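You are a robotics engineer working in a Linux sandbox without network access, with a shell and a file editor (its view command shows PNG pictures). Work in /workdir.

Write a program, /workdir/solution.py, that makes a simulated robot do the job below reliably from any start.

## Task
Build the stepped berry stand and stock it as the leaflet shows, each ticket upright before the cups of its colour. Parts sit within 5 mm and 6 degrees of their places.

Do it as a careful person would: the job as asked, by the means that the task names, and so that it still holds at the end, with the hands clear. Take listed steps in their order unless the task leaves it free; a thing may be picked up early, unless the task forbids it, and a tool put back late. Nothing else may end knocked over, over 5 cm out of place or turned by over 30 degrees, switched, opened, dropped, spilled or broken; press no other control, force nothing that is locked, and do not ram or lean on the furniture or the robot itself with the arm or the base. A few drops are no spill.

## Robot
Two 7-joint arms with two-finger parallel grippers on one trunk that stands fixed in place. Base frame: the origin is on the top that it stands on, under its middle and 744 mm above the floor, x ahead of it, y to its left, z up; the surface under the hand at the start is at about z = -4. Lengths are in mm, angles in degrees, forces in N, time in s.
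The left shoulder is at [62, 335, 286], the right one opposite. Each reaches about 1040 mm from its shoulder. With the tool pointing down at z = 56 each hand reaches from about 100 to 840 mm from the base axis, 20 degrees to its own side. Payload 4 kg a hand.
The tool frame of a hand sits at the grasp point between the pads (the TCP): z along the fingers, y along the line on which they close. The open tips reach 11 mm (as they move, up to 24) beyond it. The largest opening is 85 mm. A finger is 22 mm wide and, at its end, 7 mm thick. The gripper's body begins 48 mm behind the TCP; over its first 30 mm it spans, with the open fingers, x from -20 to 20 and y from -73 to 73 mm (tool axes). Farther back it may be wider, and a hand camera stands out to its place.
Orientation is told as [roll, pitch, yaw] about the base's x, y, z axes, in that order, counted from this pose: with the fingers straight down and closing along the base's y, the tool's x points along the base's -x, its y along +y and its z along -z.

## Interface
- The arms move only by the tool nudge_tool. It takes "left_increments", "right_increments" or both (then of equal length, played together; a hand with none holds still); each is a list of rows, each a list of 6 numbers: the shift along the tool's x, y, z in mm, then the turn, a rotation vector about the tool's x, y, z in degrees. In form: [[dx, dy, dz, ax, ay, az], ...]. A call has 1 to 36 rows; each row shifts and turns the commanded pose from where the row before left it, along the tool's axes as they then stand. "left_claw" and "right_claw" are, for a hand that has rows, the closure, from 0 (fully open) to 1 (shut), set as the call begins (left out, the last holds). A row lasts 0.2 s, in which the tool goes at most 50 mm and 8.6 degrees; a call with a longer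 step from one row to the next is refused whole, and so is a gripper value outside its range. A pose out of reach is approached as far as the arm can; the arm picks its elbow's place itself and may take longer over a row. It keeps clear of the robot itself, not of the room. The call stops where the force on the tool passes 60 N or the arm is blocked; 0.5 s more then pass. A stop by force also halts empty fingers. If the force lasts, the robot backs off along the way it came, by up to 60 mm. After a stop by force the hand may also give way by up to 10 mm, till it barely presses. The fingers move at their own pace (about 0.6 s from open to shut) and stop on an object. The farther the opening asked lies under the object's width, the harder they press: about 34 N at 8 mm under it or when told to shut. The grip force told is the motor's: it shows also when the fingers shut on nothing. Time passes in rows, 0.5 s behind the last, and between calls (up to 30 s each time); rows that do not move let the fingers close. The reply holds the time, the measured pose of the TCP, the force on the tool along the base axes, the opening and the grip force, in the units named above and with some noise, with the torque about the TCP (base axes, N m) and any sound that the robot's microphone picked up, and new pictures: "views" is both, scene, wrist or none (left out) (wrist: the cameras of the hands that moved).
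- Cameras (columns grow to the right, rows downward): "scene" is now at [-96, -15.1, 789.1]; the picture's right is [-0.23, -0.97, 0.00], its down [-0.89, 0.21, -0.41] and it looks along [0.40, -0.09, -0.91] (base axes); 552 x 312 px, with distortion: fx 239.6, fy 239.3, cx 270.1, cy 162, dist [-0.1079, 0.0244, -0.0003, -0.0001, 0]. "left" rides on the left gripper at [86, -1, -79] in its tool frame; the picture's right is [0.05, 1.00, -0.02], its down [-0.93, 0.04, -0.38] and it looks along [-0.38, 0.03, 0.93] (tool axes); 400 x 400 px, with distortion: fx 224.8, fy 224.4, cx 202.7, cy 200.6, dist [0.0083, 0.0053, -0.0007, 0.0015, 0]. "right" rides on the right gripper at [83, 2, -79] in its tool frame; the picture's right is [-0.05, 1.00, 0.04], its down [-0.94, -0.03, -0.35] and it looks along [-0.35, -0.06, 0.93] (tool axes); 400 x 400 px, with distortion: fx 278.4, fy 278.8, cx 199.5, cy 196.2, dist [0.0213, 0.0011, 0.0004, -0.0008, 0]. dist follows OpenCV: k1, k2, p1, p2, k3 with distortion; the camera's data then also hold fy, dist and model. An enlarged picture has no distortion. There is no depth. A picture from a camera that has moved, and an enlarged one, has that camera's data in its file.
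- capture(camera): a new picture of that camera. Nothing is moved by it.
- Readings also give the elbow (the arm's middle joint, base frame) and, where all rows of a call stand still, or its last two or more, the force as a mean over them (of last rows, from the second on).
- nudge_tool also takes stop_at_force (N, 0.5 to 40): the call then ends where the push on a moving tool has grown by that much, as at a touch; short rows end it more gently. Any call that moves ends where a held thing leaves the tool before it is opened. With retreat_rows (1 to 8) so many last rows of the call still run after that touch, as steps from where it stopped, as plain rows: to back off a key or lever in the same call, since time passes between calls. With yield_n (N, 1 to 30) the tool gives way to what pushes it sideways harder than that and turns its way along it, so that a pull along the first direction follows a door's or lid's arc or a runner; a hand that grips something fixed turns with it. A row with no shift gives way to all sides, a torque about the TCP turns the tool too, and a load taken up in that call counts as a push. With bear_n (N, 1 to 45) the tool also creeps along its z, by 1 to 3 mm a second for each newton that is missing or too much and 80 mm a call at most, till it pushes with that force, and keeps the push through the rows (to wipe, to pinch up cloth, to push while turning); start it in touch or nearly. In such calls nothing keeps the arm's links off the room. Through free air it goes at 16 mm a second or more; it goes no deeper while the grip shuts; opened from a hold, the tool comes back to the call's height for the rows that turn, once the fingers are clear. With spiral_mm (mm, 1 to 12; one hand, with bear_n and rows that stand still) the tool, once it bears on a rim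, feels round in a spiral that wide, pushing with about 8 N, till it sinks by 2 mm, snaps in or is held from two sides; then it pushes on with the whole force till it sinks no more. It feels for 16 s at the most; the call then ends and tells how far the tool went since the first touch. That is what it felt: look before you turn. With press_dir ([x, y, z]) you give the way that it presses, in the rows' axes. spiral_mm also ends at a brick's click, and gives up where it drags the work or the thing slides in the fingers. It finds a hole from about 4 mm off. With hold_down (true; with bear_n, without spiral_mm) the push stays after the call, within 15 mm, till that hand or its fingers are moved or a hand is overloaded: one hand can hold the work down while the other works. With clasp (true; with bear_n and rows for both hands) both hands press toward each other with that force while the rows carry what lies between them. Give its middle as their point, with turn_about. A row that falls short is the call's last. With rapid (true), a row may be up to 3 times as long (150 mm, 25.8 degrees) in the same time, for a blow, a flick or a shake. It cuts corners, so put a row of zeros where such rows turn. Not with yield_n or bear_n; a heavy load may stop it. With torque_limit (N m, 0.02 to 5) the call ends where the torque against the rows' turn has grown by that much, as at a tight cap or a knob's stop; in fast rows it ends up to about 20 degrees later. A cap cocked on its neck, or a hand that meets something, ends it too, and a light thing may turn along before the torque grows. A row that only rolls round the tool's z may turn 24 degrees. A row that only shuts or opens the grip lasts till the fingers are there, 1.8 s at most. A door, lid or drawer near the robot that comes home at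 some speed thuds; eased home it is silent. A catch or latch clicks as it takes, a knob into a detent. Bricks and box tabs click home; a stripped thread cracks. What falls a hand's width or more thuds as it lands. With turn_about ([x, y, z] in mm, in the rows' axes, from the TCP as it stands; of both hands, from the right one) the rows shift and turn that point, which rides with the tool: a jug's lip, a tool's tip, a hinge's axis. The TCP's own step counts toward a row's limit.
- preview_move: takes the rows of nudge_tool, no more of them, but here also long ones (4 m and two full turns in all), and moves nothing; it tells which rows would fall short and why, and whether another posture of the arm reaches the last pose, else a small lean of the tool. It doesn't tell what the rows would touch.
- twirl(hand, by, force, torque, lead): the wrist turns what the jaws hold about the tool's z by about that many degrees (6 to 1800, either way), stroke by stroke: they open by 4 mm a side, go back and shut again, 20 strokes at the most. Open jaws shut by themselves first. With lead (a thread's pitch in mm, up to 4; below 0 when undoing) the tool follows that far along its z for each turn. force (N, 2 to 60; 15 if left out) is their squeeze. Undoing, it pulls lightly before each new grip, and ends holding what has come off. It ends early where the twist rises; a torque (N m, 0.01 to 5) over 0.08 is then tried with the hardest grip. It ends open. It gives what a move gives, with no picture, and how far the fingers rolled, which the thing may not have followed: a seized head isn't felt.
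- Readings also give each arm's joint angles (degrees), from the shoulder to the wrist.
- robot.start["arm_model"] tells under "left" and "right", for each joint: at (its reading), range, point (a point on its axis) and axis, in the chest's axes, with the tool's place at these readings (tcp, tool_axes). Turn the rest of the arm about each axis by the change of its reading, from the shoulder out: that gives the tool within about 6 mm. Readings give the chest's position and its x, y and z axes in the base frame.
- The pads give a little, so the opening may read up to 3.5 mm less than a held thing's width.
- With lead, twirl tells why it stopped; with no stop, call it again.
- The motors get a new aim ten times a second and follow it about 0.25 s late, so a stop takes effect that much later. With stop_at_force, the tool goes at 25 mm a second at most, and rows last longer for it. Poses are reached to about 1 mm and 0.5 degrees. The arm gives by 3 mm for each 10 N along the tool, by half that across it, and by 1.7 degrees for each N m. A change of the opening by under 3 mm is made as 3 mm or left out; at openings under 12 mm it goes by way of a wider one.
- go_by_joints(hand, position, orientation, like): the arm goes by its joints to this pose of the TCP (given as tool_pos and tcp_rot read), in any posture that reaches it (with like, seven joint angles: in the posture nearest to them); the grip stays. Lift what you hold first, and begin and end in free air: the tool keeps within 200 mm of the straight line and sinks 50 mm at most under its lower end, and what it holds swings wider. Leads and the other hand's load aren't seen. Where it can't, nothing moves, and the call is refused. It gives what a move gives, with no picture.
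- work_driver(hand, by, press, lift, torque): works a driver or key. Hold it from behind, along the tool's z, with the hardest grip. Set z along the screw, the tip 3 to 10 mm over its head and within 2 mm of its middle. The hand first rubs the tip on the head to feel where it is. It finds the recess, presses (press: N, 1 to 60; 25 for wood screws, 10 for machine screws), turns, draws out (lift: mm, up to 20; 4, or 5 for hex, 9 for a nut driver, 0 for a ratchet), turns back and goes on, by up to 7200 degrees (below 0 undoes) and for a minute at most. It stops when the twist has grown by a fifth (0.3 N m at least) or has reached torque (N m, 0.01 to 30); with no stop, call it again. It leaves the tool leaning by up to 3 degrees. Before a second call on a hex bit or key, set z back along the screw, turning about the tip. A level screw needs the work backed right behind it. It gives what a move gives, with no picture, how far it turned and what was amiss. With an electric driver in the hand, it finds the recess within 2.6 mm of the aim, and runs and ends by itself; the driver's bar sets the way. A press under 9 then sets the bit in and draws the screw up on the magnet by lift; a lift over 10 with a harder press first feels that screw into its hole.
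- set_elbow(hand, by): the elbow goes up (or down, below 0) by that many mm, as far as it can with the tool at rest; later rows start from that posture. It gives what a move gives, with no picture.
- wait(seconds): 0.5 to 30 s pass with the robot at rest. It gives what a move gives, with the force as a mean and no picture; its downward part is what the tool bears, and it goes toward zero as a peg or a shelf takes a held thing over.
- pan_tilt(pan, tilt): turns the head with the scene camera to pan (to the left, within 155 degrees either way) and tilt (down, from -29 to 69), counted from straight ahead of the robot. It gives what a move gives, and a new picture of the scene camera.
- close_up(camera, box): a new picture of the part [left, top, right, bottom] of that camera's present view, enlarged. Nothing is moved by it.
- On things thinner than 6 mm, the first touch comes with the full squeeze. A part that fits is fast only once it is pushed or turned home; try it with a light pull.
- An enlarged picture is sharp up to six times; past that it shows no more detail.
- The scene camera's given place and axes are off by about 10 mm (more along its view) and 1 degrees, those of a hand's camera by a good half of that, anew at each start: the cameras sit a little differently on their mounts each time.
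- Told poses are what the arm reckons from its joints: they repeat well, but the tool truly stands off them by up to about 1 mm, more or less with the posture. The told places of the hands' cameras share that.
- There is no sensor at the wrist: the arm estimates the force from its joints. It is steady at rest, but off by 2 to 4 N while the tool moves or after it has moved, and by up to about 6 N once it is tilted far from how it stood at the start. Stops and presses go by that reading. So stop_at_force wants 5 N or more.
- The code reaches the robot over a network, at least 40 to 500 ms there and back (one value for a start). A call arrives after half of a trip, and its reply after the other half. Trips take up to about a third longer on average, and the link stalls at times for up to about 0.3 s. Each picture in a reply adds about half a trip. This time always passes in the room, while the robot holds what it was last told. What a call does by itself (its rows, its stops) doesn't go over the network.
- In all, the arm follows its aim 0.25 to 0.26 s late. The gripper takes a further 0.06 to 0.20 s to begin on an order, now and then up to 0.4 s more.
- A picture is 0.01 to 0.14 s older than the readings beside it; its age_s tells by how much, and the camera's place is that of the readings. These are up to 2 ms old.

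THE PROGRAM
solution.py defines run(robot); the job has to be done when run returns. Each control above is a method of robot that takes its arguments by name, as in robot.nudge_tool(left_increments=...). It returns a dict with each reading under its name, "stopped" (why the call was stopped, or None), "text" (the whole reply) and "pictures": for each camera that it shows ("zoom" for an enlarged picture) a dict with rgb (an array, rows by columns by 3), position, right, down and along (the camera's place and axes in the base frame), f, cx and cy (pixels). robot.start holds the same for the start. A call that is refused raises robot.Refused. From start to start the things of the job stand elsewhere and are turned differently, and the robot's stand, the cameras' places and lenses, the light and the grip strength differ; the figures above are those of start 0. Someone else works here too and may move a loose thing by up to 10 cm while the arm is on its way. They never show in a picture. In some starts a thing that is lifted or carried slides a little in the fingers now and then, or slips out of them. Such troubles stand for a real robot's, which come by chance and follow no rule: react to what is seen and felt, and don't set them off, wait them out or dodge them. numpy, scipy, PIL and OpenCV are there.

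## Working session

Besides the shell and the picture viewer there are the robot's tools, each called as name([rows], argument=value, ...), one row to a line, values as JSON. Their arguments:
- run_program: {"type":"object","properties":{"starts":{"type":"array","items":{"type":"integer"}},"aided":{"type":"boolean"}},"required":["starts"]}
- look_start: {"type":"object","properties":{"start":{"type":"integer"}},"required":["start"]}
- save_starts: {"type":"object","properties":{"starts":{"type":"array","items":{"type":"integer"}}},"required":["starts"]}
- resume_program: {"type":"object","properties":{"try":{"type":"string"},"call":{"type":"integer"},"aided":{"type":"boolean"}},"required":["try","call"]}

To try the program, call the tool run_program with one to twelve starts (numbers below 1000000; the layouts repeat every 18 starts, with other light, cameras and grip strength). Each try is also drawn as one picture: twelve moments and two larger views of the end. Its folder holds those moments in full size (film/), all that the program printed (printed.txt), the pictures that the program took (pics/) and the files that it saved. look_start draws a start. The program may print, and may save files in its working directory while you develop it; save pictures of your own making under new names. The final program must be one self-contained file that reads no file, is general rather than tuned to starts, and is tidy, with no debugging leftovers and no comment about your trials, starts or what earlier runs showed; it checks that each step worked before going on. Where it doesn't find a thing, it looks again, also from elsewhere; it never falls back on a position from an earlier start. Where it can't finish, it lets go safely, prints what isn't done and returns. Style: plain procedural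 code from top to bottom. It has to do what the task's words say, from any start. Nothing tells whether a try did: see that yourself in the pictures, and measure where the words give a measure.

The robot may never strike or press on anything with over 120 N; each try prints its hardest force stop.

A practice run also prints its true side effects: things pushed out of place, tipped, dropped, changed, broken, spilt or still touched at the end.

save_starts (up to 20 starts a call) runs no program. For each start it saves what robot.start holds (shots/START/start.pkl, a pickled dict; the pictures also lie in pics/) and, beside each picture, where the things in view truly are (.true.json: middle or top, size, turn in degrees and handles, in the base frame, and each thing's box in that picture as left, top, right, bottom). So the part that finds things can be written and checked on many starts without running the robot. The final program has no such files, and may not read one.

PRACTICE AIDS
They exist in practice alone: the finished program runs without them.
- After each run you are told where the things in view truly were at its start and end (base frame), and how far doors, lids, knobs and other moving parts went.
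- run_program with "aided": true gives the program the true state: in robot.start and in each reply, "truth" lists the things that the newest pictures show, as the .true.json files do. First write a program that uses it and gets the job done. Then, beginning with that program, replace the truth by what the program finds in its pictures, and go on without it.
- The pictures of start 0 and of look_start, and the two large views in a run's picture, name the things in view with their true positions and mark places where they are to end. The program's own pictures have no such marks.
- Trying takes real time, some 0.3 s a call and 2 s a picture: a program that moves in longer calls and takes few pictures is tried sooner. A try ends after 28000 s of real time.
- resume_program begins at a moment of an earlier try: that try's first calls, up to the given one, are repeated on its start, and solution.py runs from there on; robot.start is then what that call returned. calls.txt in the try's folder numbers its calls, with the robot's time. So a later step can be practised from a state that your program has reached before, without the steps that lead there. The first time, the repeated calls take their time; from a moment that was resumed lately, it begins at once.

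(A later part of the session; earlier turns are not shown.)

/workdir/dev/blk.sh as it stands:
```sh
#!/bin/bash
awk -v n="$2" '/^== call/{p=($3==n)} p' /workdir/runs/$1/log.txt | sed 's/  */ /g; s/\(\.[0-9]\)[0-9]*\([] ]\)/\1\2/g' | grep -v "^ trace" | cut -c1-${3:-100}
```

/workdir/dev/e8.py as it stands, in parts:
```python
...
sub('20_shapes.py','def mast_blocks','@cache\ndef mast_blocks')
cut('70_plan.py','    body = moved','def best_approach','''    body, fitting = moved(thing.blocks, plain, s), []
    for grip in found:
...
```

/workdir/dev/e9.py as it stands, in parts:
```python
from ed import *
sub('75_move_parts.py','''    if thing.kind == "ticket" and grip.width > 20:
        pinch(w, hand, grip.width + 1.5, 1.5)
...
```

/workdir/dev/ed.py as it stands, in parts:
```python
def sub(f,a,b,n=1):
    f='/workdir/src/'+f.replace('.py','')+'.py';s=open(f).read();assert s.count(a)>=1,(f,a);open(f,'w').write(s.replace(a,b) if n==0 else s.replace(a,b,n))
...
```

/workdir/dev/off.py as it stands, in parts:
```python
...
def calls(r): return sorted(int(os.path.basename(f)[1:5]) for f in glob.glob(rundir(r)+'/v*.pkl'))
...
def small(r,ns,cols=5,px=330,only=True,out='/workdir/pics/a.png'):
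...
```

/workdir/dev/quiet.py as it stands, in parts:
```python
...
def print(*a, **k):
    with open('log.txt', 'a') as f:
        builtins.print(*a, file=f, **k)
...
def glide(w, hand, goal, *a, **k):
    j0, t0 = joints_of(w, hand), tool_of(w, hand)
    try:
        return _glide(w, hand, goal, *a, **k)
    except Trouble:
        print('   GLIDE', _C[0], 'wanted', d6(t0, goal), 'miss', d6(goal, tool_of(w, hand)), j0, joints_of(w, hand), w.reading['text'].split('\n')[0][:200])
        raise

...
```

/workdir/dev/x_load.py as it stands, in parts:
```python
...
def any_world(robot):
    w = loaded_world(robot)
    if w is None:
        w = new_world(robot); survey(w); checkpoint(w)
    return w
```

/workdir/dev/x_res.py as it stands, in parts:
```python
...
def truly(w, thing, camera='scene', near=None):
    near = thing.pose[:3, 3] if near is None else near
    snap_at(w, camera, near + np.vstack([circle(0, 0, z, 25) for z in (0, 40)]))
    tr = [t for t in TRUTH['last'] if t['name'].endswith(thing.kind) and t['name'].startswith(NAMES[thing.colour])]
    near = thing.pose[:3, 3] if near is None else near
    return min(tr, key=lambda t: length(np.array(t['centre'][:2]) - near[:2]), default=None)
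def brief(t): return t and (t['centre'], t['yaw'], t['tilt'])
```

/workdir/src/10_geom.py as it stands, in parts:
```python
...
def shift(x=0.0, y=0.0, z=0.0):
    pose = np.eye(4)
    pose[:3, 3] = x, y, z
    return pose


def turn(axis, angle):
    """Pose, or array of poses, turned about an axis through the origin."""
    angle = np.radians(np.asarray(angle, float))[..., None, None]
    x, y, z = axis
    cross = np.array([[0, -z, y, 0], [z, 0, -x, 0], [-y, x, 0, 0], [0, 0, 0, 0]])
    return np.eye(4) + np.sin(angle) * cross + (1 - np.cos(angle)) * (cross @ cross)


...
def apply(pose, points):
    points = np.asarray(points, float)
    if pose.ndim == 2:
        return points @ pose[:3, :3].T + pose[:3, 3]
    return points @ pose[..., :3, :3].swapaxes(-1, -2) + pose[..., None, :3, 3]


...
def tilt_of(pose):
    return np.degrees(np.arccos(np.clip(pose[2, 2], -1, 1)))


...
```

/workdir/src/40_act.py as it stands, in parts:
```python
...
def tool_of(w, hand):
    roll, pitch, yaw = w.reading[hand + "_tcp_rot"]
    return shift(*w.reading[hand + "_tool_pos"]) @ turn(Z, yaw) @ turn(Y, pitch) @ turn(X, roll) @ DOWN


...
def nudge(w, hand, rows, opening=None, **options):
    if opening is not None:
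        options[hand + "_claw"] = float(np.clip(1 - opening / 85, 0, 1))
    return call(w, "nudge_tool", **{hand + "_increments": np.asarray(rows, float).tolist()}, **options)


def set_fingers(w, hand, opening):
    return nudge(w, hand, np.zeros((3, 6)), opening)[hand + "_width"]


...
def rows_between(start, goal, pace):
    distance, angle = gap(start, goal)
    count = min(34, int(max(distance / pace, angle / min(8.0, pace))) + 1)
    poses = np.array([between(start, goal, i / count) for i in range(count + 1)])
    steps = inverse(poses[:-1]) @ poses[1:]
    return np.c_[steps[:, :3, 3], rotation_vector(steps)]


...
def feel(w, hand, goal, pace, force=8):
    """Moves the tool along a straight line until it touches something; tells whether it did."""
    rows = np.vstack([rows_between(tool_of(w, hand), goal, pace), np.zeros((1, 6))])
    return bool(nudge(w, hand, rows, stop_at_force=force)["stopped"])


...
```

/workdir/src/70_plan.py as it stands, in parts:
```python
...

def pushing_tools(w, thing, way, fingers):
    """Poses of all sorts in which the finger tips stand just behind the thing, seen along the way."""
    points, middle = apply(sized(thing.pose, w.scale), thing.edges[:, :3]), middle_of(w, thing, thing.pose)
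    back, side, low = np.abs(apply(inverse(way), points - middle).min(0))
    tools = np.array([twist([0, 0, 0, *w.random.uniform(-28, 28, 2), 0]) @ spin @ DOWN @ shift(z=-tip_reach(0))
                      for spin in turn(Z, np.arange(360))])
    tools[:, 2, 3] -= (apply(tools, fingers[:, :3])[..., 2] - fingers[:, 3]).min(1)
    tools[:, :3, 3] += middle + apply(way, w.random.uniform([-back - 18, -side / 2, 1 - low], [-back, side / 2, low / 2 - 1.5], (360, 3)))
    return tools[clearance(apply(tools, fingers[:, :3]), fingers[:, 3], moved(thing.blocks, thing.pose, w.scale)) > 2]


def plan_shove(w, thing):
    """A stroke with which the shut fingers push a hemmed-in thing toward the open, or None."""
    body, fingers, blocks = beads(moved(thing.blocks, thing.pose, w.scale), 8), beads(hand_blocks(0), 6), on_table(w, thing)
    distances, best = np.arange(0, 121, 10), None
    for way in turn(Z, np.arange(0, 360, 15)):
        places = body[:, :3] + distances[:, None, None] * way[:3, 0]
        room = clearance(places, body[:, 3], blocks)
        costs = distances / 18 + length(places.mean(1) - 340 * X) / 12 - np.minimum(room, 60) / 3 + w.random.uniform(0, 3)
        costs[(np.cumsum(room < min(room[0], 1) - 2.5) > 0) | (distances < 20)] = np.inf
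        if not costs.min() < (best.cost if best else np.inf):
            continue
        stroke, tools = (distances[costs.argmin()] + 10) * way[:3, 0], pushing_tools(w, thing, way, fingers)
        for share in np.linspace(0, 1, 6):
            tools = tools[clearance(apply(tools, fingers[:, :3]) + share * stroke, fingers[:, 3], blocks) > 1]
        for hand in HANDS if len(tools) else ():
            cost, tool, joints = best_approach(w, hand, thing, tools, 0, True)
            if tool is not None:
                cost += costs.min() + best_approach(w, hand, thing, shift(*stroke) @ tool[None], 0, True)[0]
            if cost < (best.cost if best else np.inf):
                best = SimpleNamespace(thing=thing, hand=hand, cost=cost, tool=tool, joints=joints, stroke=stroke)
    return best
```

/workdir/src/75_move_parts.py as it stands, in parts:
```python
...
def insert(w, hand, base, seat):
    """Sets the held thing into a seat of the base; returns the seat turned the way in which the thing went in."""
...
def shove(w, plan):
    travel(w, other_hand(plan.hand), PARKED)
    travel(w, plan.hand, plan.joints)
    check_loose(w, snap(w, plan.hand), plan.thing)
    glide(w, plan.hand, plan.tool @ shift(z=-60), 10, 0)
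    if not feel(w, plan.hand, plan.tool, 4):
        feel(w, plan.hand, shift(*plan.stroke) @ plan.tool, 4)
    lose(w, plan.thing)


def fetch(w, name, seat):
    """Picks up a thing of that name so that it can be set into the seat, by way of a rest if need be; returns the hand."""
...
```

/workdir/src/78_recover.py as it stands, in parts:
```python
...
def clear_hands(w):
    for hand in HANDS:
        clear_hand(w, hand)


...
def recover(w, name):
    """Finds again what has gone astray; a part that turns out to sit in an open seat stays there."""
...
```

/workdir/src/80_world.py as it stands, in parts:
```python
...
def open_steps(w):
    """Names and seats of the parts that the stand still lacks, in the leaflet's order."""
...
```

```bash
cd /workdir; ls runs/062_start81 | grep -v pkl; cat dev/off.py; cat dev/x_res.py dev/x_load.py; dev/blk.sh 062_start81 2028 160; dev/blk.sh 062_start81 2055 160
```

```text
calls.txt
film
film.png
log.txt
pics
printed.txt
solution.py
import sys,pickle;sys.path.insert(0,'/workdir')
import solution as S
from solution import *
np.set_printoptions(precision=2,suppress=True,linewidth=200)
def world(st):
    return SimpleNamespace(reading=st,arms={h:read_arm(st,h) for h in HANDS},correction={c:np.zeros(7) for c in HANDS+('scene',)},scale=1.0,things=[])
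def mkview(w,p):
    P=shift(*p['position']);P[:3,:3]=Rotation.from_matrix(np.array([p['right'],p['down'],p['along']]).T).as_matrix()
    w.reading=p['read']
    return SimpleNamespace(camera=p['cam'],pose=P,focal=p['f'],middle=np.array([p['cx'],p['cy']]),image=p['rgb'].astype(np.float32),robot=np.vstack([arm_blocks(w,h) for h in HANDS]+[mast_blocks()]))
def draw(w,v,things,k=2):
    im=cv2.resize(np.clip(v.image,0,255).astype(np.uint8),None,fx=k,fy=k,interpolation=cv2.INTER_CUBIC)
    for t in things:
        e=visible_edges(w,v,t,t.pose)
        for u in project(lens_of(w,v)@sized(t.pose,w.scale),e[:,:3]):
            cv2.circle(im,tuple(int(round(x)) for x in ((u+.5)*k-.5)*8),7,(0,255,255),-1,cv2.LINE_AA,3)
    return im
def sheet(ims,cols,out='/workdir/pics/a.png'):
    h=max(i.shape[0] for i in ims);wd=max(i.shape[1] for i in ims)
    W=np.zeros((h*((len(ims)+cols-1)//cols),wd*cols,3),np.uint8)
    for i,im in enumerate(ims): W[i//cols*h:i//cols*h+im.shape[0],i%cols*wd:i%cols*wd+im.shape[1]]=im
    cv2.imwrite(out,W[...,::-1])
COL={'cran':'red','blue':'blue','goos':'green'}
def from_truth(t):
    k=t['name'].split()[-1]
    return new_thing(k,shift(*t['centre'][:2],t['foot_top_z'][0])@turn(Z,t['yaw']),COL.get(t['name'][:4]))
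def flat(x): return twist([x[0],x[1],x[2],0,0,x[3]])
import glob,os,time
def rundir(r): return sorted(glob.glob(f'/workdir/runs/{r}*'))[-1]
def calls(r): return sorted(int(os.path.basename(f)[1:5]) for f in glob.glob(rundir(r)+'/v*.pkl'))
_shape={}
def loadv(r,n):
    v,d=pickle.load(open(rundir(r)+'/v%04d.pkl'%n,'rb'))
    v=SimpleNamespace(**v);v.image=cv2.imdecode(v.image,1).astype(np.float32);w=SimpleNamespace(**d)
    for t in w.things:
        if t.name not in _shape: _shape[t.name]=new_thing(t.kind,None,t.colour)
        for k in('edges','spots','core','blocks'): setattr(t,k,getattr(_shape[t.name],k))
    w.plinth=w.things[0];w.held={h:None if i is None else w.things[i] for h,i in w.held.items()}
    for h in HANDS:
        if w.held[h]: w.held[h].pose=tool_of(w,h)@w.hold[h]
    return w,v
def show(r,ns,cols=4,k=1,marks=True):
    ims=[]
    for n in ns:
        w,v=loadv(r,n);im=draw(w,v,[t for t in w.things if t.pose is not None and marks],k).copy()
        cv2.putText(im,str(n),(2,14),0,.5,(255,255,0));ims.append(im)
    sheet(ims,cols)
import builtins; print = S.print = builtins.print
def checkpoints(r): return sorted(int(os.path.basename(f)[1:5]) for f in glob.glob(rundir(r)+'/w*.pkl'))
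def loadw(r,n=None):
    w=SimpleNamespace(**pickle.load(open(rundir(r)+'/w%04d.pkl'%(n if n and n>0 else checkpoints(r)[n or 0]),'rb')))
    for t in w.things:
        f=new_thing(t.kind,None,t.colour)
        for k,x in vars(f).items():
            if k in('edges','spots','core','blocks','misses') or not hasattr(t,k): setattr(t,k,x)
    return w
def chainplan(w,t,goals):
    t0=time.time();out=[];G=grips(w,t)
    for i in range(4):
        p=plan_fetch(w,[t],G,goals);d=p and gap(p.target,goals[0])[0]<1
        if not p:
            p=plan_shove(w,t)
            if not p: out.append('FAIL');break
            out.append('shove %s %d %s'%(p.hand[0],round(180-tilt_of(p.tool)),np.round(p.stroke[:2]))); t.pose=shift(*p.stroke)@t.pose; continue
        out.append('%s w%d %d>%d %s'%(p.hand[0],p.grip.width,round(180-tilt_of(p.tool)),round(180-tilt_of(p.target@p.grip.pose)),'seat' if d else 'slot' if any(gap(p.target,s)[0]<1 for s in free_slots(w,t)) else 't%d'%round(tilt_of(p.target))))
        if d: break
        t.pose=p.target
    return ' | '.join(out),round(time.time()-t0)
def small(r,ns,cols=5,px=330,only=True,out='/workdir/pics/a.png'):
    ims=[]
    for n in ns:
        rr=r
        if isinstance(n,tuple): rr,n=n
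        w,v=loadv(rr,n);held=[t for t in w.held.values() if t]
        im=draw(w,v,held if held and only else [t for t in w.things if t.pose is not None and t.colour],1)
        im=cv2.resize(im,(px,int(px*im.shape[0]/im.shape[1])),interpolation=cv2.INTER_AREA); im=(255*(im/255)**0.7).astype(np.uint8)
        cv2.putText(im,str(n),(2,14),0,.5,(255,255,0));ims.append(im)
    sheet(ims,cols,out)
def resumed(robot, run, n):
    w = SimpleNamespace(**pickle.load(open('/workdir/runs/%s/w%04d.pkl' % (run, n), 'rb')))
    w.robot = robot
    if not hasattr(w, 'cameras'):
        st = pickle.load(open('/workdir/shots/%s/start.pkl' % run.split('start')[1], 'rb'))
        w.cameras = {c: {**p, "rgb": None, "size": np.array(p["rgb"].shape[1::-1])} for c, p in st["pictures"].items()}
    _C[0] = n
    call(w, 'wait', seconds=0.5)
    return w
NAMES = {'red': 'cranberry', 'blue': 'blueberry', 'green': 'gooseberry', None: ''}
def truly(w, thing, camera='scene', near=None):
    near = thing.pose[:3, 3] if near is None else near
    snap_at(w, camera, near + np.vstack([circle(0, 0, z, 25) for z in (0, 40)]))
    tr = [t for t in TRUTH['last'] if t['name'].endswith(thing.kind) and t['name'].startswith(NAMES[thing.colour])]
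    near = thing.pose[:3, 3] if near is None else near
    return min(tr, key=lambda t: length(np.array(t['centre'][:2]) - near[:2]), default=None)
def brief(t): return t and (t['centre'], t['yaw'], t['tilt'])
import glob, json
def loaded_world(robot):
    best, fresh = None, new_world(robot)
    for r in [r for r in glob.glob('/workdir/runs/04[3]_*') + glob.glob('/workdir/runs/0[5-9]*') if glob.glob(r + '/w0*.pkl') and glob.glob(r + '/film.png')] + ['/workdir/runs/020_start1', '/workdir/runs/020_start3', '/workdir/runs/035_start74', '/workdir/runs/035_start72']:
        w = SimpleNamespace(**pickle.load(open(sorted(glob.glob(r + '/w0*.pkl'))[0], 'rb')))
        e = length(w.mount['left'][:3, 3] - fresh.mount['left'][:3, 3])
        if best is None or e < best[0]: best = (e, w, r)
    w = best[1]
    if best[0] > 0.25: return None
    for k in ('robot', 'reading', 'arms', 'head', 'cameras', 'mount', 'held', 'hold', 'grasp', 'random', 'stand_lost', 'squeeze'): setattr(w, k, getattr(fresh, k))
    w.things = [varied(new_thing(t.kind, t.pose, t.colour), sunk=t.sunk, rack=getattr(t, 'rack', None)) for t in w.things]; w.plinth = w.things[0]
    print(best[2], round(best[0], 1), w.strength)
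    return w
def rec(**k):
    with open('rec.txt', 'a') as f: f.write(json.dumps({a: round(float(b), 2) if not isinstance(b, str) else b for a, b in k.items()}) + '\n')
def each_cup(w, depth=16, leans=(0, 12, -12)):
    cups = [t for t in w.things if t.kind == 'cup']; last = 'right'; s = w.scale
    clear_hands(w)
    for i, cup in enumerate(cups):
        opts = []
        for l in leans:
            g = new_grip(s * (CUP.rim - 1) * Z, 2 * s * CUP.rim_radius, depth, np.eye(4), l, 0)
            opts += [(best_approach(w, h, cup, cup.pose @ likenesses(cup) @ g.pose, g.width + 15, True), h, g) for h in HANDS]
        (c, tool, joints), hand, g = min(opts, key=lambda o: o[0][0] + o[2].cost + 2 * (o[1] != last))
        if c == np.inf: continue
        last = hand
        try:
            travel(w, other_hand(hand), PARKED); travel(w, hand, joints)
            rel = shift(*-cup.pose[:3, 3]) @ tool
            check_loose(w, snap(w, hand), cup)
            glide(w, hand, shift(z=30) @ shift(*cup.pose[:3, 3]) @ rel, 10, g.width + 12)
            yield i, hand, cup, rel
        except Trouble as e:
            print('T', e)
        set_fingers(w, hand, g.width + 12); back_off(w, hand)
def any_world(robot):
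    w = loaded_world(robot)
    if w is None:
        w = new_world(robot); survey(w); checkpoint(w)
    return w
== call 2028 clock 3313.7 cpu 174
LOST [('cranberry ticket', [374.0, -41.0, 0.0], 90)]
On raising the right hand: the red ticket slipped out.
 SEEK red ticket scene (array([381.99, -40.02, -0.3 ]), 90) 1.0
 EXAMINE red ticket (array([365.29, -40.15, -0.4]), 90) 1.0
 loose [ 0.7 0.1 0.4 -0.0] 1.0
TROUBLE: the red ticket had to be pushed into the open.
== call 2055 clock 3384.0 cpu 189
 SEEK red ticket scene (array([365.76, -28.4 , -0.3]), 90) 1.0
 EXAMINE red ticket (array([381.16, -33.27, -0.3]), 90) 0.97
TROUBLE: no red ticket can be taken to its seat.
```

```bash
cd /workdir; cat > /tmp/a.py <<'E'
import sys; sys.path.insert(0,'dev')
from off import *
r='062_start81'
cs=[c for c in calls(r) if 2028<c<2072]; print(cs)
small(r,cs[:10],cols=5,px=330,only=False)
E
python3 /tmp/a.py
```

```text
[2031, 2032, 2038, 2041, 2044, 2047, 2052, 2061, 2064, 2067, 2071]
```

View /workdir/pics/a.png

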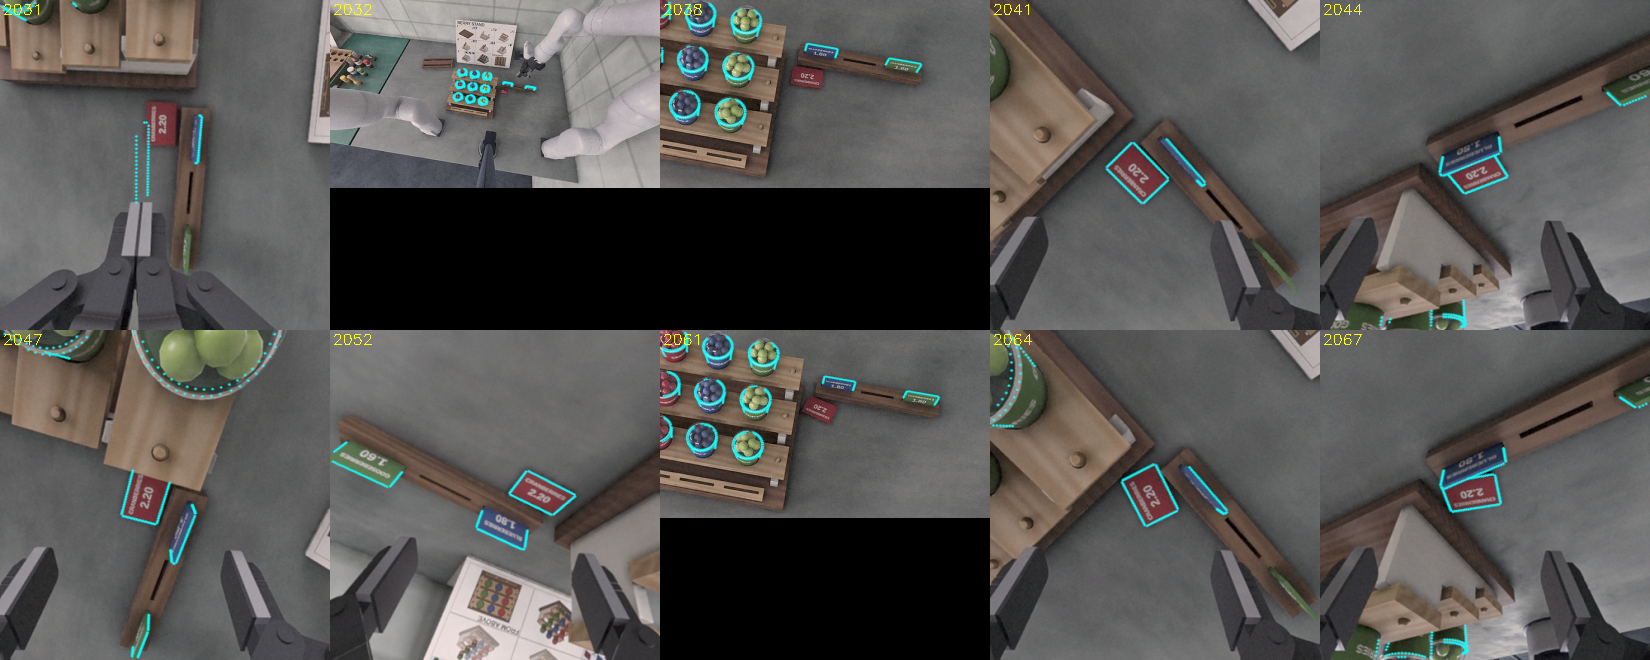

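```bash
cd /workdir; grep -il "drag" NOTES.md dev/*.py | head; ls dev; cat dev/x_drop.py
```

```text
blk.sh
build.sh
c1.py
e1.py
e10.py
e2.py
e3.py
e4.py
e5.py
e6.py
e7.py
e8.py
e9.py
ed.py
exam.py
exrun.sh
exshow.py
fall.py
g.sh
geo.py
geo2.py
h.sh
h1.py
h2.py
h3.py
kin0.py
lg.sh
lint.py
mont.py
off.py
ortho.py
p1.py
q1.py
q2.py
q3.py
q4.py
quiet.py
rec.py
rect0.py
s1.py
s2.py
s3.py
s4.py
s5.py
s6.py
t0.py
t1.py
t2.py
t3.py
t4.py
t5.py
tries.py
v0.py
v1.py
v2.py
v3.py
v4.py
v5.py
v6.py
v7.py
wl.sh
wl2.py
wl3.py
x1.py
x2.py
x3.py
x_base.py
x_cup.py
x_cup2.py
x_cup3.py
x_cup4.py
x_cup5.py
x_cup6.py
x_cup7.py
x_cup8.py
x_drop.py
x_load.py
x_oval.py
x_rel.py
x_res.py
x_shuffle.py
x_truth.py
_travel = travel
_dropped = {}
def travel(w, hand, goal):
    t = w.held[hand]
    if t and t.colour and id(t) not in _dropped:
        _dropped[id(t)] = 1
        if len(_dropped) - 1 in w.victims:
            share = min(w.random.uniform(0.0, 1.1), 1)
            j = joints_of(w, hand) + (goal - joints_of(w, hand)) * share
            if posture_room(w, hand, j[None])[0] > 15: _travel(w, hand, j)
            print('DROP', t.name, tool_of(w, hand)[:3, 3])
            wd, tool = w.reading[hand + '_width'], tool_of(w, hand)
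            to = shift(*unit(w.random.normal(size=2)) * 40, 15) @ tool @ turn(Y, w.random.uniform(-12, 12))
            nudge(w, hand, rows_between(tool, to, 13), wd + 25)
            set_fingers(w, hand, wd - 3 if t.kind == 'cup' else 0)
            raise Trouble('left the tool')
    _travel(w, hand, goal)
def run(robot):
    w = any_world(robot); w.random = np.random.default_rng(int(abs(w.mount['left'][0, 3]) * 1000) + SEED); clear_hands(w)
    w.victims = list(w.random.choice(9, NCUP, replace=False)) + list(9 + w.random.choice(3, NTICKET, replace=False))
    ok = build(w)
    if not ok: give_up(w)
    builtins.print(ok, len(open_steps(w)))
SEED, NCUP, NTICKET = 1, 3, 2
```

```bash
cd /workdir; cat src/72_check.py
```

```text
# ---------------------------------------------------------------- checking by sight

def seated(w):
    return [thing for thing in w.things if thing.seat is not None]


def loose(w):
    return [thing for thing in w.things[1:] if thing.seat is None]


def lose(w, thing):
    thing.last_seen, thing.pose, thing.seat = middle_of(w, thing, thing.pose), None, None


def doubt(w, thing):
    """After a failed pick, a thing is looked at anew if it has fallen over or has been missed again and again."""
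    if thing.pose is not None and not any(w.held.values()):
        if tilt_of(thing.pose) > 10 or sum(thing.misses.values()) % 3 == 0:
            lose(w, thing)


def whole_stand(w):
    """The plinth and all that sits on it as one thing."""
    edges, core = [w.plinth.edges], [w.plinth.core]
    for part in seated(w):
        seat = sized(np.eye(4), 1 / w.scale) @ sized(part.seat, w.scale)
        edges.append(moved_edges(part.edges, seat))
        core.append(moved(part.blocks, seat))
    return varied(w.plinth, edges=np.vstack(edges), core=np.vstack(core))


def set_base(w, base, pose, leeway=0.0):
    """Notes a new place of the plinth, with all that sits on it, or of a slot; its anchor follows to within the leeway."""
    base.pose = shift(*pose[:2, 3], base.pose[2, 3]) @ turn(Z, yaw_of(pose))
    distance, angle = gap(base.pose, base.anchor)
    base.anchor = between(base.pose, base.anchor, leeway / max(distance, 2 * angle, leeway + 1e-6))
    for thing in seated(w):
        thing.pose = w.plinth.pose @ thing.seat


def overview(w):
    return snap_at(w, "scene", apply(w.plinth.pose, np.vstack([oblong(0, 0, z, 340, 290) for z in (0, 130)])))


def check_base(w, view, base):
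    """Updates the place of the stand or of a slot from a close view; returns the share of its outline that was seen.

    The fit starts from the anchor, so that the errors of poor views do not add up.
    """
    pose, support = refine(varied(w, things=loose(w)), [view], whole_stand(w) if base is w.plinth else base, base.anchor,
                           [1.2, 1.2, 1.2, 0.15, 0.15, 0.5], [8, 5, 3, 2, 2])
    print("  stand", d6(base.anchor, pose)[[0, 1, 2, 5]], round(support, 2))  # DEV
    if support < 0.25 or gap(pose, base.anchor)[0] > 5:
        return 0.0
    set_base(w, base, pose, 0.7)
    return support


def watch_stand(w, close):
    """Makes sure with the scene camera and a close view that the stand has not been moved."""
    view, stand, world = overview(w), whole_stand(w), varied(w, things=loose(w))
    pose, support = refine(world, [view], stand, stand.pose, [8, 8, 0.1, 0.01, 0.01, 3], [14, 12, 8, 5, 3, 2, 2])
    seen = support > 0.55 and len(visible_edges(world, view, stand, pose)) > 60
    print("  watch", d6(w.plinth.anchor, pose)[[0, 1, 5]], round(support, 2), len(visible_edges(world, view, stand, pose)))  # DEV
    if seen and sum(gap(pose, stand.anchor)) > 2:
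        set_base(w, w.plinth, pose)
    if check_base(w, close, w.plinth) < 0.55 and not seen:
        w.stand_lost = True
        raise Trouble("the stand is not seen where it was")


def check_loose(w, view, thing):
    """Updates the place of a thing that is about to be taken."""
    before = thing.pose
    pose, support = locate(w, view, thing, [3, 3, 0.3, 0.1, 0.1, 0.01 if thing.kind == "cup" and tilt_of(before) < 10 else 2])
    print("  loose", d6(before, pose)[[0, 1, 2, 5]], round(support, 2))  # DEV
    if support > TRUST[thing.kind]:
        thing.pose = pose
    elif not find_upright(w, view, thing, (before[:3, 3], 130)):
        lose(w, thing)
    if thing.pose is None or gap(before, thing.pose)[0] > 7:
        raise Trouble(f"the {thing.name} is not where it was")


def check_lean(w, thing):
    """Measures how a thing that was put into a wide groove has come to lean."""
    views = close_views(w, middle_of(w, thing, thing.pose), 250, ALL_ROUND)
    if views:
        thing.pose = best_match(w, views, thing, thing.pose @ turn(X, np.arange(-40, 41, 10)), ANYHOW)[0]
        print("  LEAN", tilt_of(thing.pose))  # DEV


def check_neighbours(w, view, thing, point):
    """Updates the places of the other loose things round the point, as far as the view shows them well."""
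    for other in loose(w):
        if other is thing or other.pose is None:
            continue
        spots = apply(sized(other.pose, w.scale), other.spots)
        shown = open_to(w, view, spots) & ~hidden(spots, eye_of(w, view), part_blocks(w, [other]), 0)
        if shown.mean() < 0.8 or length(spots - point).min() > 180:
            continue
        before = other.pose
        pose, trust = best_match(w, [view], other, [before], [4, 4, 0.1, 0.1, 0.1, 2])
        if trust > TRUST[other.kind]:
            other.pose = pose
        elif not find_upright(w, view, other, (before[:3, 3], 130)) and painted(w, [view], other, before) < 0.5:
            lose(w, other)
        if other.pose is None or gap(before, other.pose)[0] > 7:
            raise Trouble(f"the {other.name} has been moved")


def check_seat(w, views, thing):
    """Tells whether a part sits where it belongs; if not, it counts as lost."""
    shown = sum(len(visible_edges(w, view, thing, thing.pose)) for view in views)
    pose, support = refine(w, views, thing, thing.pose, [2, 2, 2, 2, 2, 2], [8, 5, 3, 2, 2])
    if thing.kind == "cup" and support < 0.65:
        askew = best_match(w, views, thing, thing.pose @ turn(Z, np.arange(0, 360, 60)) @ shift(z=5) @ turn(X, 14), ANYHOW)
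        if askew[1] > support + 0.22:
            pose, support = askew
    distance, angle = misfit(thing, pose, thing.pose)
    print("  seat", thing.name, d6(thing.pose, pose), round(support, 2), shown)  # DEV
    if shown > 11 * len(views) and (support < 0.35 or distance > 4.5 or angle > 5.5):
        lose(w, thing)
    return thing.seat is not None


# ---------------------------------------------------------------- watching what the fingers hold

def texture(view):
    logs = np.log(view.image + 12)
    return np.tanh((cv2.GaussianBlur(logs, (0, 0), 1.5) - cv2.GaussianBlur(logs, (0, 0), 5)) / 0.08)


def imprint(w, view, cup):
    """Points on the near side of a cup and the pattern that they show."""
    heights = np.r_[np.arange(4, 46, 3), np.arange(46, 62)]
    radii = np.interp(heights, [0, CUP.rim, 55, 62], [CUP.foot_radius, CUP.neck_radius, 16, 0])
    points = np.vstack([circle(0, 0, z, radius, int(2.5 * radius)) for z, radius in zip(heights, radii)]) * w.scale
    eye = apply(inverse(cup.pose), eye_of(w, view))
    points = points[(unit(points - np.minimum(points[:, 2:] + 2, 35) * Z) * unit(eye - points)).sum(1) > 0.2]
    return points, sample(texture(view), project(lens_of(w, view) @ cup.pose, points)).ravel()


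def track_cup(w, view, tool, grasp, swing):
    """The slid and swung pose in which a held cup shows its imprint best, and how well it does."""
    pose, (points, pattern) = tool @ grasp.hold, grasp.imprint
    pivot = shift(*apply(pose, CUP.rim * w.scale * Z)) @ turn(Z, bearing(*tool[:2, 1]) - 90)
    image, slide = texture(view), np.zeros(3)
    for ranges in ((np.arange(-6, 7, 2), np.arange(-12, 21, 1.5), swing + np.arange(-18, 19, 3)), 3 * [np.arange(-1.5, 1.6, 0.5)]):
        slides = slide + np.stack(np.meshgrid(*ranges), -1).reshape(-1, 3)
        poses = turn(Y, slides[:, 2])
        poses[:, 0, 3], poses[:, 2, 3] = slides[:, 0], -slides[:, 1]
        poses = pivot @ poses @ inverse(pivot) @ pose
        match = np.concatenate([unit(sample(image, project(lens_of(w, view) @ some, points)).reshape(len(some), -1)) @ unit(pattern)
                                for some in np.array_split(poses, 10)])
        best = np.argmax(match - np.abs(slides) @ [0.02, 0.005, 0.005])
        slide = slides[best]
    return poses[best], match[best]


def ends_in_place(w, view, thing, pose):
    """Tells whether the edges across a thin part are where the pose puts them; seen edge-on, they alone betray a slide."""
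    edges = visible_edges(w, view, thing, pose)
    edges = edges[np.abs(edges[:, 4]) > 0.9]
    if len(edges) < 2:
        return True
    offset, strength = find_steps(view, *edge_pixels(lens_of(w, view) @ sized(pose, w.scale), edges), edges[:, 12:], 14)
    return strength @ (np.abs(offset) < 3.2) > 0.4 * (strength + 0.01).sum()


def track_board(w, view, tool, grasp, thing):
    """The pose of a held flat part; notes in the grasp when it has slid."""
    axes = shift(*-tool[:3, 3]) @ tool
    steady, support = refine(w, [view], thing, tool @ grasp.hold, [0.4, 0.8, 0.3, 0.3, 0.15, 0.3], [3, 2, 2], axes)
    print("  board", round(support, 2), end="")  # DEV
    if grasp.edge_on:
        grasp.slid |= grasp.false_alarms < 2 and not ends_in_place(w, view, thing, steady)
        print(" SLID" * bool(grasp.slid), end="")  # DEV
        grasp.evidence += support ** 4
        grasp.hold = between(grasp.hold, inverse(tool) @ steady, support ** 4 / grasp.evidence)
        return tool @ grasp.hold
    slid, better = locate(w, view, thing, [3, 0.8, 3, 0.4, 4, 0.4], axes)
    needed = 0.93 if thing.kind == "ticket" and support > 0.3 else 0.4  # a ticket's face looks much the same when it is swung
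    if better < needed or better < support + 0.05 or gap(slid, steady)[0] < 2.5 and support > 0.65:
        return steady
    print(" SLID", round(better, 2), end="")  # DEV
    grasp.hold = inverse(tool) @ slid
    return slid


def feels_load(w, hand):
    return w.reading[hand + "_width"] > 1.5 and grip_force(w, hand) > 0.2


def check_hold(w, hand):
    """Updates how the thing sits in the fingers; returns the view."""
    view, thing, grasp = snap(w, hand), w.held[hand], w.grasp[hand]
    tool, pose = tool_of(w, hand), thing.pose
    if thing.kind == "cup":
        found, match = track_cup(w, view, tool, grasp, 0)
        if match < 0.45:
            found, match = max((track_cup(w, view, tool, grasp, swing) for swing in (0, -33, 33)), key=lambda pair: pair[1])
        print("  match", round(match, 2), end="")  # DEV
        pose = found if match > 0.33 else pose if feels_load(w, hand) else None
    else:
        pose = track_board(w, view, tool, grasp, thing) if feels_load(w, hand) else None
    if pose is None:
        w.held[hand] = None
        lose(w, thing)
        lost(w, hand)  # DEV
        set_fingers(w, hand, grasp.release)
        raise Trouble(f"the {thing.name} slipped out")
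    print("  held", d6(tool, pose @ inverse(w.hold[hand])), w.reading[hand + "_width"], w.reading[hand + "_grip_force"])  # DEV
    thing.pose, w.hold[hand] = pose, inverse(tool) @ pose
    return view


def measure_slide(w, hand):
    """Shows the scene camera the face of a part that the hand's camera sees edge-on, to measure how it is held."""
    thing, grasp, side = w.held[hand], w.grasp[hand], np.sign(w.arms[hand].shoulder[1])
    back_off(w, hand)
    visit(w, hand, np.array([shift(*place) @ turn(Z, bearing(*(w.head[:2, 3] - place[:2])) - 90) @ turn(X, 35) @ turn(Z, spin) @ DOWN
                             for place in grid([240, 0], [421, 241], 60, [240, 300]) * [1, side, 1] for spin in (0, 180)]))
    close, tool = check_hold(w, hand), tool_of(w, hand)
    face, axes = snap_at(w, "scene", apply(thing.pose, thing.edges[:, :3] * 1.5 - 15 * Z)), shift(*-tool[:3, 3]) @ tool
    pose, support = locate(w, face, thing, [8, 0.5, 8, 0.3, 10, 0.3], axes)
    print("  MEASURE", d6(tool, pose @ inverse(w.hold[hand])), round(support, 2), end="")  # DEV
    if support > 0.5:
        pose = refine(w, [face, close], thing, pose, [3, 0.5, 3, 0.3, 3, 0.3], [6, 4, 3, 2, 2], axes)[0]
        pose = refine(w, [close], thing, pose, [2, 0.8, 0.2, 0.3, 0.1, 0.3], [5, 3, 2, 2], axes)[0]
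        print("", d6(tool, pose @ inverse(w.hold[hand])))  # DEV
    if support > 0.5 and max(gap(pose, thing.pose)) > 1:
        thing.pose, grasp.evidence = pose, 0.2
        w.hold[hand] = grasp.hold = inverse(tool) @ pose
    else:
        grasp.false_alarms += 1
    grasp.slid = False
```

```bash
cd /workdir; cp -r src src_bak2; cat dev/ed.py; cat > /tmp/e.py <<'E'
import sys; sys.path.insert(0,'dev')
from ed import *
sub('70_plan.py','''def pushing_tools(w, thing, way, fingers):
    """Poses of all sorts in which the finger tips stand just behind the thing, seen along the way."""''','''def pushing_tools(w, thing, way, fingers, on_top):
    """Poses of all sorts in which the finger tips stand just over the thing or just behind it, seen along the way."""''')
sub('70_plan.py','''    tools[:, :3, 3] += middle + apply(way, w.random.uniform([-back - 18, -side / 2, 1 - low], [-back, side / 2, low / 2 - 1.5], (360, 3)))
''','''    over, behind = ([0, -5, low + 3], [back / 2, 5, low + 3]), ([-back - 18, -side / 2, 1 - low], [-back, side / 2, low / 2 - 1.5])
    tools[:, :3, 3] += middle + apply(way, w.random.uniform(*over if on_top else behind, (360, 3)))
''')
sub('70_plan.py','''def plan_shove(w, thing):
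    """A stroke with which the shut fingers push a hemmed-in thing toward the open, or None."""''','''def plan_shove(w, thing, on_top):
    """A stroke with which the shut fingers push a hemmed-in thing toward the open, or drag it by its top; or None."""''')
sub('70_plan.py','pushing_tools(w, thing, way, fingers)\n','pushing_tools(w, thing, way, fingers, on_top)\n')
sub('70_plan.py','joints=joints, stroke=stroke)','joints=joints, stroke=stroke, on_top=on_top)')
sub('75_move_parts.py','''    if not feel(w, plan.hand, plan.tool, 4):
        feel(w, plan.hand, shift(*plan.stroke) @ plan.tool, 4)
''','''    touched, end = feel(w, plan.hand, plan.tool, 4), shift(*plan.stroke) @ plan.tool
    if plan.on_top:
        nudge(w, plan.hand, np.vstack([np.zeros((6, 6)), rows_between(plan.tool, end, 5)]), bear_n=7)
    elif not touched:
        feel(w, plan.hand, end, 4)
''')
E
python3 /tmp/e.py
cat > dev/x_drag.py <<'E'
def run(robot):
    w = any_world(robot); clear_hands(w)
    for name, seat in open_steps(w)[-3:-1]:
        try:
            hand = fetch(w, name, seat); t = w.held[hand]
            tool = tool_of(w, hand)
            glide(w, hand, shift(*(tool[:3, 1] * 42 * [1, 1, 0] - 30 * Z)) @ tool @ turn(X, -12), 15)
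            set_fingers(w, hand, 30); set_fingers(w, hand, 0)
            clear_hands(w); recover(w, name)
            for i in range(2):
                clear_hands(w)
                a = brief(truly(w, t))
                p = plan_shove(w, t, True)
                if not p: builtins.print('noplan', a); break
                shove(w, p); txt = w.reading['text'][:200].split('\n')[0]; f = w.reading[p.hand + '_wrist_force']
                clear_hands(w); recover(w, name); clear_hands(w)
                builtins.print(a, p.stroke.round(), round(180 - tilt_of(p.tool)), f, txt, brief(truly(w, t)))
        except Trouble as e:
            builtins.print('T', e); clear_hands(w)
E
dev/build.sh dev/quiet.py dev/x_res.py dev/x_load.py dev/x_drag.py
```

```text
def sub(f,a,b,n=1):
    f='/workdir/src/'+f.replace('.py','')+'.py';s=open(f).read();assert s.count(a)>=1,(f,a);open(f,'w').write(s.replace(a,b) if n==0 else s.replace(a,b,n))
def cut(f,a,b,new):
    f='/workdir/src/'+f.replace('.py','')+'.py';s=open(f).read();i=s.index(a);j=s.index(b,i+1) if b else len(s);open(f,'w').write(s[:i]+new+s[j:])
```

run_program(starts=[81,115,119,124], aided=true)

```text
start 81: the program ran to its end; ended at 458 s after 201 calls; force stops 0; side effects: none; picture: runs/063_start81/film.png
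truly, at the start (base frame, mm): grooved plinth middle [294.0, 150.0, 14.0], turned -90.0 degrees; stepped side middle [496.0, 464.0, 61.0], turned 102.0 degrees; stepped side middle [545.0, 474.0, 61.0], turned 102.0 degrees; cup tread middle [118.0, 518.0, 4.0], turned -139.0 degrees; cup tread middle [286.0, 525.0, 4.0], turned -93.0 degrees; cup tread middle [387.0, 523.0, 4.0], turned -99.0 degrees; cranberry cup middle [123.0, 87.0, 30.0], turned -117.0 degrees; cranberry cup middle [217.0, -112.0, 30.0], turned -162.0 degrees; cranberry cup middle [567.0, -165.0, 30.0], turned -98.0 degrees; cranberry ticket middle [416.0, -132.0, 21.0], turned -91.0 degrees; blueberry cup middle [307.0, -75.0, 30.0], turned -162.0 degrees; blueberry cup middle [530.0, -277.0, 30.0], turned -33.0 degrees; blueberry cup middle [212.0, -281.0, 30.0], turned -98.0 degrees; blueberry ticket middle [417.0, -58.0, 21.0], turned 89.0 degrees; gooseberry cup middle [247.0, -216.0, 30.0], turned -10.0 degrees; gooseberry cup middle [524.0, -39.0, 30.0], turned -6.0 degrees
truly, at the end (base frame, mm): grooved plinth middle [294.0, 150.0, 14.0], turned -90.0 degrees; stepped side middle [496.0, 464.0, 61.0], turned 102.0 degrees; stepped side middle [545.0, 474.0, 61.0], turned 102.0 degrees; cup tread middle [118.0, 518.0, 4.0], turned -139.0 degrees; cup tread middle [286.0, 525.0, 4.0], turned -93.0 degrees; cup tread middle [387.0, 523.0, 4.0], turned -99.0 degrees; cranberry cup middle [123.0, 87.0, 30.0], turned -117.0 degrees; cranberry cup middle [217.0, -112.0, 30.0], turned -162.0 degrees; cranberry cup middle [567.0, -165.0, 30.0], turned -98.0 degrees; cranberry ticket middle [489.0, -144.0, 0.0], turned -95.0 degrees; blueberry cup middle [307.0, -75.0, 30.0], turned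 -162.0 degrees; blueberry cup middle [530.0, -277.0, 30.0], turned -33.0 degrees; blueberry cup middle [212.0, -281.0, 30.0], turned -98.0 degrees; blueberry ticket middle [450.0, -77.0, 8.0], turned 89.0 degrees; gooseberry cup middle [247.0, -216.0, 30.0], turned -10.0 degrees; gooseberry cup middle [524.0, -39.0, 30.0], turned -6.0 degrees
([458.0, -134.0, -1.0], -95.0, 90) [48. 13.  0.] 10 [-2.1, -1.0, 7.7] clock: 115.0 ([504.0, -120.0, -1.0], -95.0, 90)
([504.0, -120.0, -1.0], -95.0, 90) [-15. -26.   0.] 8 [1.8, 1.5, 7.4] clock: 205.5 ([489.0, -144.0, 0.0], -95.0, 90)
([450.0, -77.0, 8.0], 89.0, 63) [29.  8.  0.] 12 [0.7, -1.1, 1.2] clock: 346.0 ([450.0, -77.0, 8.0], 89.0, 63)
([450.0, -77.0, 8.0], 89.0, 63) [29.  8.  0.] 25 [0.4, -0.5, 2.7] clock: 416.2 ([450.0, -77.0, 8.0], 89.0, 63)

start 115: the program ran to its end; ended at 483 s after 210 calls; force stops 0; side effects: none; picture: runs/063_start115/film.png
truly, at the start (base frame, mm): grooved plinth middle [368.0, -36.0, 8.0], turned -97.0 degrees; stepped side middle [560.0, 278.0, 58.0], turned 63.0 degrees; stepped side middle [608.0, 254.0, 58.0], turned 63.0 degrees; cup tread middle [201.0, 293.0, -3.0], turned 81.0 degrees; cup tread middle [319.0, 358.0, -3.0], turned -102.0 degrees; cup tread middle [445.0, 294.0, -3.0], turned -105.0 degrees; cranberry cup middle [177.0, -87.0, 26.0], turned 75.0 degrees; cranberry cup middle [353.0, -294.0, 26.0], turned -91.0 degrees; cranberry cup middle [265.0, -329.0, 26.0], turned 169.0 degrees; cranberry ticket middle [439.0, -354.0, 16.0], turned -98.0 degrees; blueberry cup middle [531.0, -306.0, 26.0], turned 112.0 degrees; blueberry cup middle [609.0, -430.0, 26.0], turned 5.0 degrees; blueberry cup middle [174.0, -217.0, 26.0], turned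 99.0 degrees; blueberry ticket middle [427.0, -433.0, 16.0], turned 82.0 degrees; gooseberry cup middle [147.0, 110.0, 26.0], turned -50.0 degrees; gooseberry cup middle [154.0, -368.0, 26.0], turned 163.0 degrees
truly, at the end (base frame, mm): grooved plinth middle [368.0, -36.0, 8.0], turned -97.0 degrees; stepped side middle [560.0, 278.0, 58.0], turned 63.0 degrees; stepped side middle [608.0, 254.0, 58.0], turned 63.0 degrees; cup tread middle [201.0, 293.0, -3.0], turned 81.0 degrees; cup tread middle [319.0, 358.0, -3.0], turned -102.0 degrees; cup tread middle [445.0, 294.0, -3.0], turned -105.0 degrees; cranberry cup middle [177.0, -87.0, 26.0], turned 75.0 degrees; cranberry cup middle [353.0, -294.0, 26.0], turned -91.0 degrees; cranberry cup middle [265.0, -329.0, 26.0], turned 169.0 degrees; cranberry ticket middle [513.0, -383.0, -8.0], turned -99.0 degrees; blueberry cup middle [531.0, -306.0, 26.0], turned 112.0 degrees; blueberry cup middle [609.0, -430.0, 26.0], turned 5.0 degrees; blueberry cup middle [174.0, -217.0, 26.0], turned 99.0 degrees; blueberry ticket middle [386.0, -339.0, -8.0], turned 25.0 degrees; gooseberry cup middle [147.0, 110.0, 26.0], turned -50.0 degrees; gooseberry cup middle [154.0, -368.0, 26.0], turned 163.0 degrees
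([497.0, -358.0, -8.0], -99.0, 90) [ 30. -52.   0.] 12 [-1.9, 3.7, 9.4] clock: 140.3 ([528.0, -408.0, -8.0], -99.0, 90)
([528.0, -408.0, -8.0], -99.0, 90) [-15.  26.   0.] 13 [-0.6, -4.4, 6.6] clock: 230.8 ([513.0, -383.0, -8.0], -99.0, 90)
([370.0, -385.0, -8.0], 25.0, 90) [-13.  48.   0.] 19 [-0.9, -2.3, 4.9] clock: 368.3 ([359.0, -344.0, -8.0], 25.0, 90)
([359.0, -344.0, -8.0], 25.0, 90) [29.  8.  0.] 12 [-1.9, -0.3, 5.0] clock: 439.8 ([386.0, -339.0, -8.0], 25.0, 90)

start 119: the program ran to its end; ended at 415 s after 202 calls; force stops 0; side effects: none; picture: runs/063_start119/film.png
truly, at the start (base frame, mm): grooved plinth middle [374.0, 53.0, 16.0], turned -93.0 degrees; stepped side middle [582.0, 306.0, 60.0], turned 59.0 degrees; stepped side middle [623.0, 281.0, 60.0], turned 59.0 degrees; cup tread middle [236.0, 362.0, 6.0], turned -109.0 degrees; cup tread middle [388.0, 347.0, 6.0], turned -100.0 degrees; cup tread middle [482.0, 354.0, 6.0], turned -98.0 degrees; cranberry cup middle [183.0, 77.0, 31.0], turned -113.0 degrees; cranberry cup middle [506.0, -227.0, 31.0], turned -33.0 degrees; cranberry cup middle [186.0, -325.0, 31.0], turned -126.0 degrees; cranberry ticket middle [430.0, -301.0, 23.0], turned -100.0 degrees; blueberry cup middle [267.0, -184.0, 31.0], turned -115.0 degrees; blueberry cup middle [560.0, -334.0, 31.0], turned 47.0 degrees; blueberry cup middle [178.0, -466.0, 31.0], turned -53.0 degrees; blueberry ticket middle [417.0, -372.0, 23.0], turned 80.0 degrees; gooseberry cup middle [128.0, -223.0, 31.0], turned 66.0 degrees; gooseberry cup middle [525.0, -67.0, 31.0], turned 157.0 degrees
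truly, at the end (base frame, mm): grooved plinth middle [374.0, 53.0, 16.0], turned -93.0 degrees; stepped side middle [582.0, 306.0, 60.0], turned 59.0 degrees; stepped side middle [623.0, 281.0, 60.0], turned 59.0 degrees; cup tread middle [236.0, 362.0, 6.0], turned -109.0 degrees; cup tread middle [388.0, 347.0, 6.0], turned -100.0 degrees; cup tread middle [482.0, 354.0, 6.0], turned -98.0 degrees; cranberry cup middle [183.0, 77.0, 31.0], turned -113.0 degrees; cranberry cup middle [506.0, -226.0, 31.0], turned -33.0 degrees; cranberry cup middle [186.0, -325.0, 31.0], turned -126.0 degrees; cranberry ticket middle [501.0, -271.0, 1.0], turned -94.0 degrees; blueberry cup middle [267.0, -184.0, 31.0], turned -115.0 degrees; blueberry cup middle [560.0, -334.0, 31.0], turned 47.0 degrees; blueberry ticket middle [498.0, -442.0, 1.0], turned 97.0 degrees; gooseberry cup middle [128.0, -223.0, 31.0], turned 66.0 degrees; gooseberry cup middle [525.0, -67.0, 31.0], turned 157.0 degrees; gooseberry cup middle [260.0, -442.0, 31.0], turned -28.0 degrees
([472.0, -311.0, 1.0], -101.0, 90) [30.  0.  0.] 12 [-2.6, -1.3, 9.7] clock: 99.7 ([501.0, -311.0, 1.0], -100.0, 90)
([501.0, -311.0, 1.0], -100.0, 90) [-21. -21.   0.] 11 [2.8, 1.3, 6.0] clock: 177.7 ([480.0, -330.0, 1.0], -100.0, 90)
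([452.0, -437.0, 1.0], 98.0, 90) [ 68. -18.   0.] 29 [-1.3, 0.9, 10.1] clock: 309.9 ([519.0, -459.0, 1.0], 97.0, 90)
([519.0, -459.0, 1.0], 97.0, 90) [-21.  21.   0.] 25 [2.3, -2.1, 11.0] clock: 378.0 ([498.0, -442.0, 1.0], 97.0, 90)

start 124: the program ran to its end; ended at 371 s after 200 calls; force stops 0; side effects: none; picture: runs/063_start124/film.png
truly, at the start (base frame, mm): grooved plinth middle [370.0, -90.0, 14.0], turned -98.0 degrees; stepped side middle [480.0, 193.0, 58.0], turned 73.0 degrees; stepped side middle [526.0, 179.0, 58.0], turned 73.0 degrees; cup tread middle [166.0, 105.0, 3.0], turned -83.0 degrees; cup tread middle [248.0, 241.0, 3.0], turned -95.0 degrees; cup tread middle [345.0, 262.0, 3.0], turned -94.0 degrees; cranberry cup middle [639.0, -342.0, 29.0], turned -46.0 degrees; cranberry cup middle [370.0, -373.0, 29.0], turned 46.0 degrees; cranberry cup middle [125.0, -71.0, 29.0], turned 34.0 degrees; cranberry ticket middle [471.0, -375.0, 20.0], turned -89.0 degrees; blueberry cup middle [605.0, -419.0, 29.0], turned 111.0 degrees; blueberry cup middle [269.0, -303.0, 29.0], turned 172.0 degrees; blueberry ticket middle [472.0, -446.0, 20.0], turned -89.0 degrees; gooseberry cup middle [181.0, -295.0, 29.0], turned -164.0 degrees; gooseberry cup middle [250.0, -426.0, 29.0], turned -126.0 degrees; gooseberry cup middle [27.0, -208.0, 29.0], turned 80.0 degrees
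truly, at the end (base frame, mm): grooved plinth middle [429.0, -70.0, 14.0], turned -98.0 degrees; stepped side middle [480.0, 193.0, 58.0], turned 73.0 degrees; stepped side middle [526.0, 179.0, 58.0], turned 73.0 degrees; cup tread middle [166.0, 105.0, 3.0], turned -83.0 degrees; cup tread middle [248.0, 241.0, 3.0], turned -95.0 degrees; cup tread middle [345.0, 262.0, 3.0], turned -94.0 degrees; cranberry cup middle [639.0, -342.0, 29.0], turned -46.0 degrees; cranberry cup middle [370.0, -373.0, 29.0], turned 46.0 degrees; cranberry cup middle [125.0, -71.0, 29.0], turned 34.0 degrees; cranberry ticket middle [352.0, -291.0, -1.0], turned -93.0 degrees; blueberry cup middle [243.0, -541.0, 29.0], turned 126.0 degrees; blueberry cup middle [605.0, -419.0, 29.0], turned 111.0 degrees; blueberry cup middle [269.0, -303.0, 29.0], turned 172.0 degrees; blueberry ticket middle [338.0, -482.0, -1.0], turned -95.0 degrees; gooseberry cup middle [181.0, -295.0, 29.0], turned -164.0 degrees; gooseberry cup middle [250.0, -426.0, 29.0], turned -126.0 degrees
([430.0, -370.0, -1.0], -93.0, 90) [-50.  87.   0.] 23 [1.1, -3.7, 11.8] clock: 99.1 ([383.0, -288.0, -1.0], -93.0, 90)
([383.0, -288.0, -1.0], -93.0, 90) [-30.   0.   0.] 29 [1.0, -0.8, 5.5] clock: 162.5 ([352.0, -291.0, -1.0], -93.0, 90)
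([430.0, -427.0, -1.0], -95.0, 90) [-95. -55.   0.] 9 [3.3, 3.7, 9.1] clock: 289.8 ([336.0, -481.0, -1.0], -95.0, 90)
([336.0, -481.0, -1.0], -95.0, 90) [30.  0.  0.] 10 [-3.2, -0.1, 9.1] clock: 340.1 ([338.0, -482.0, -1.0], -95.0, 90)
```

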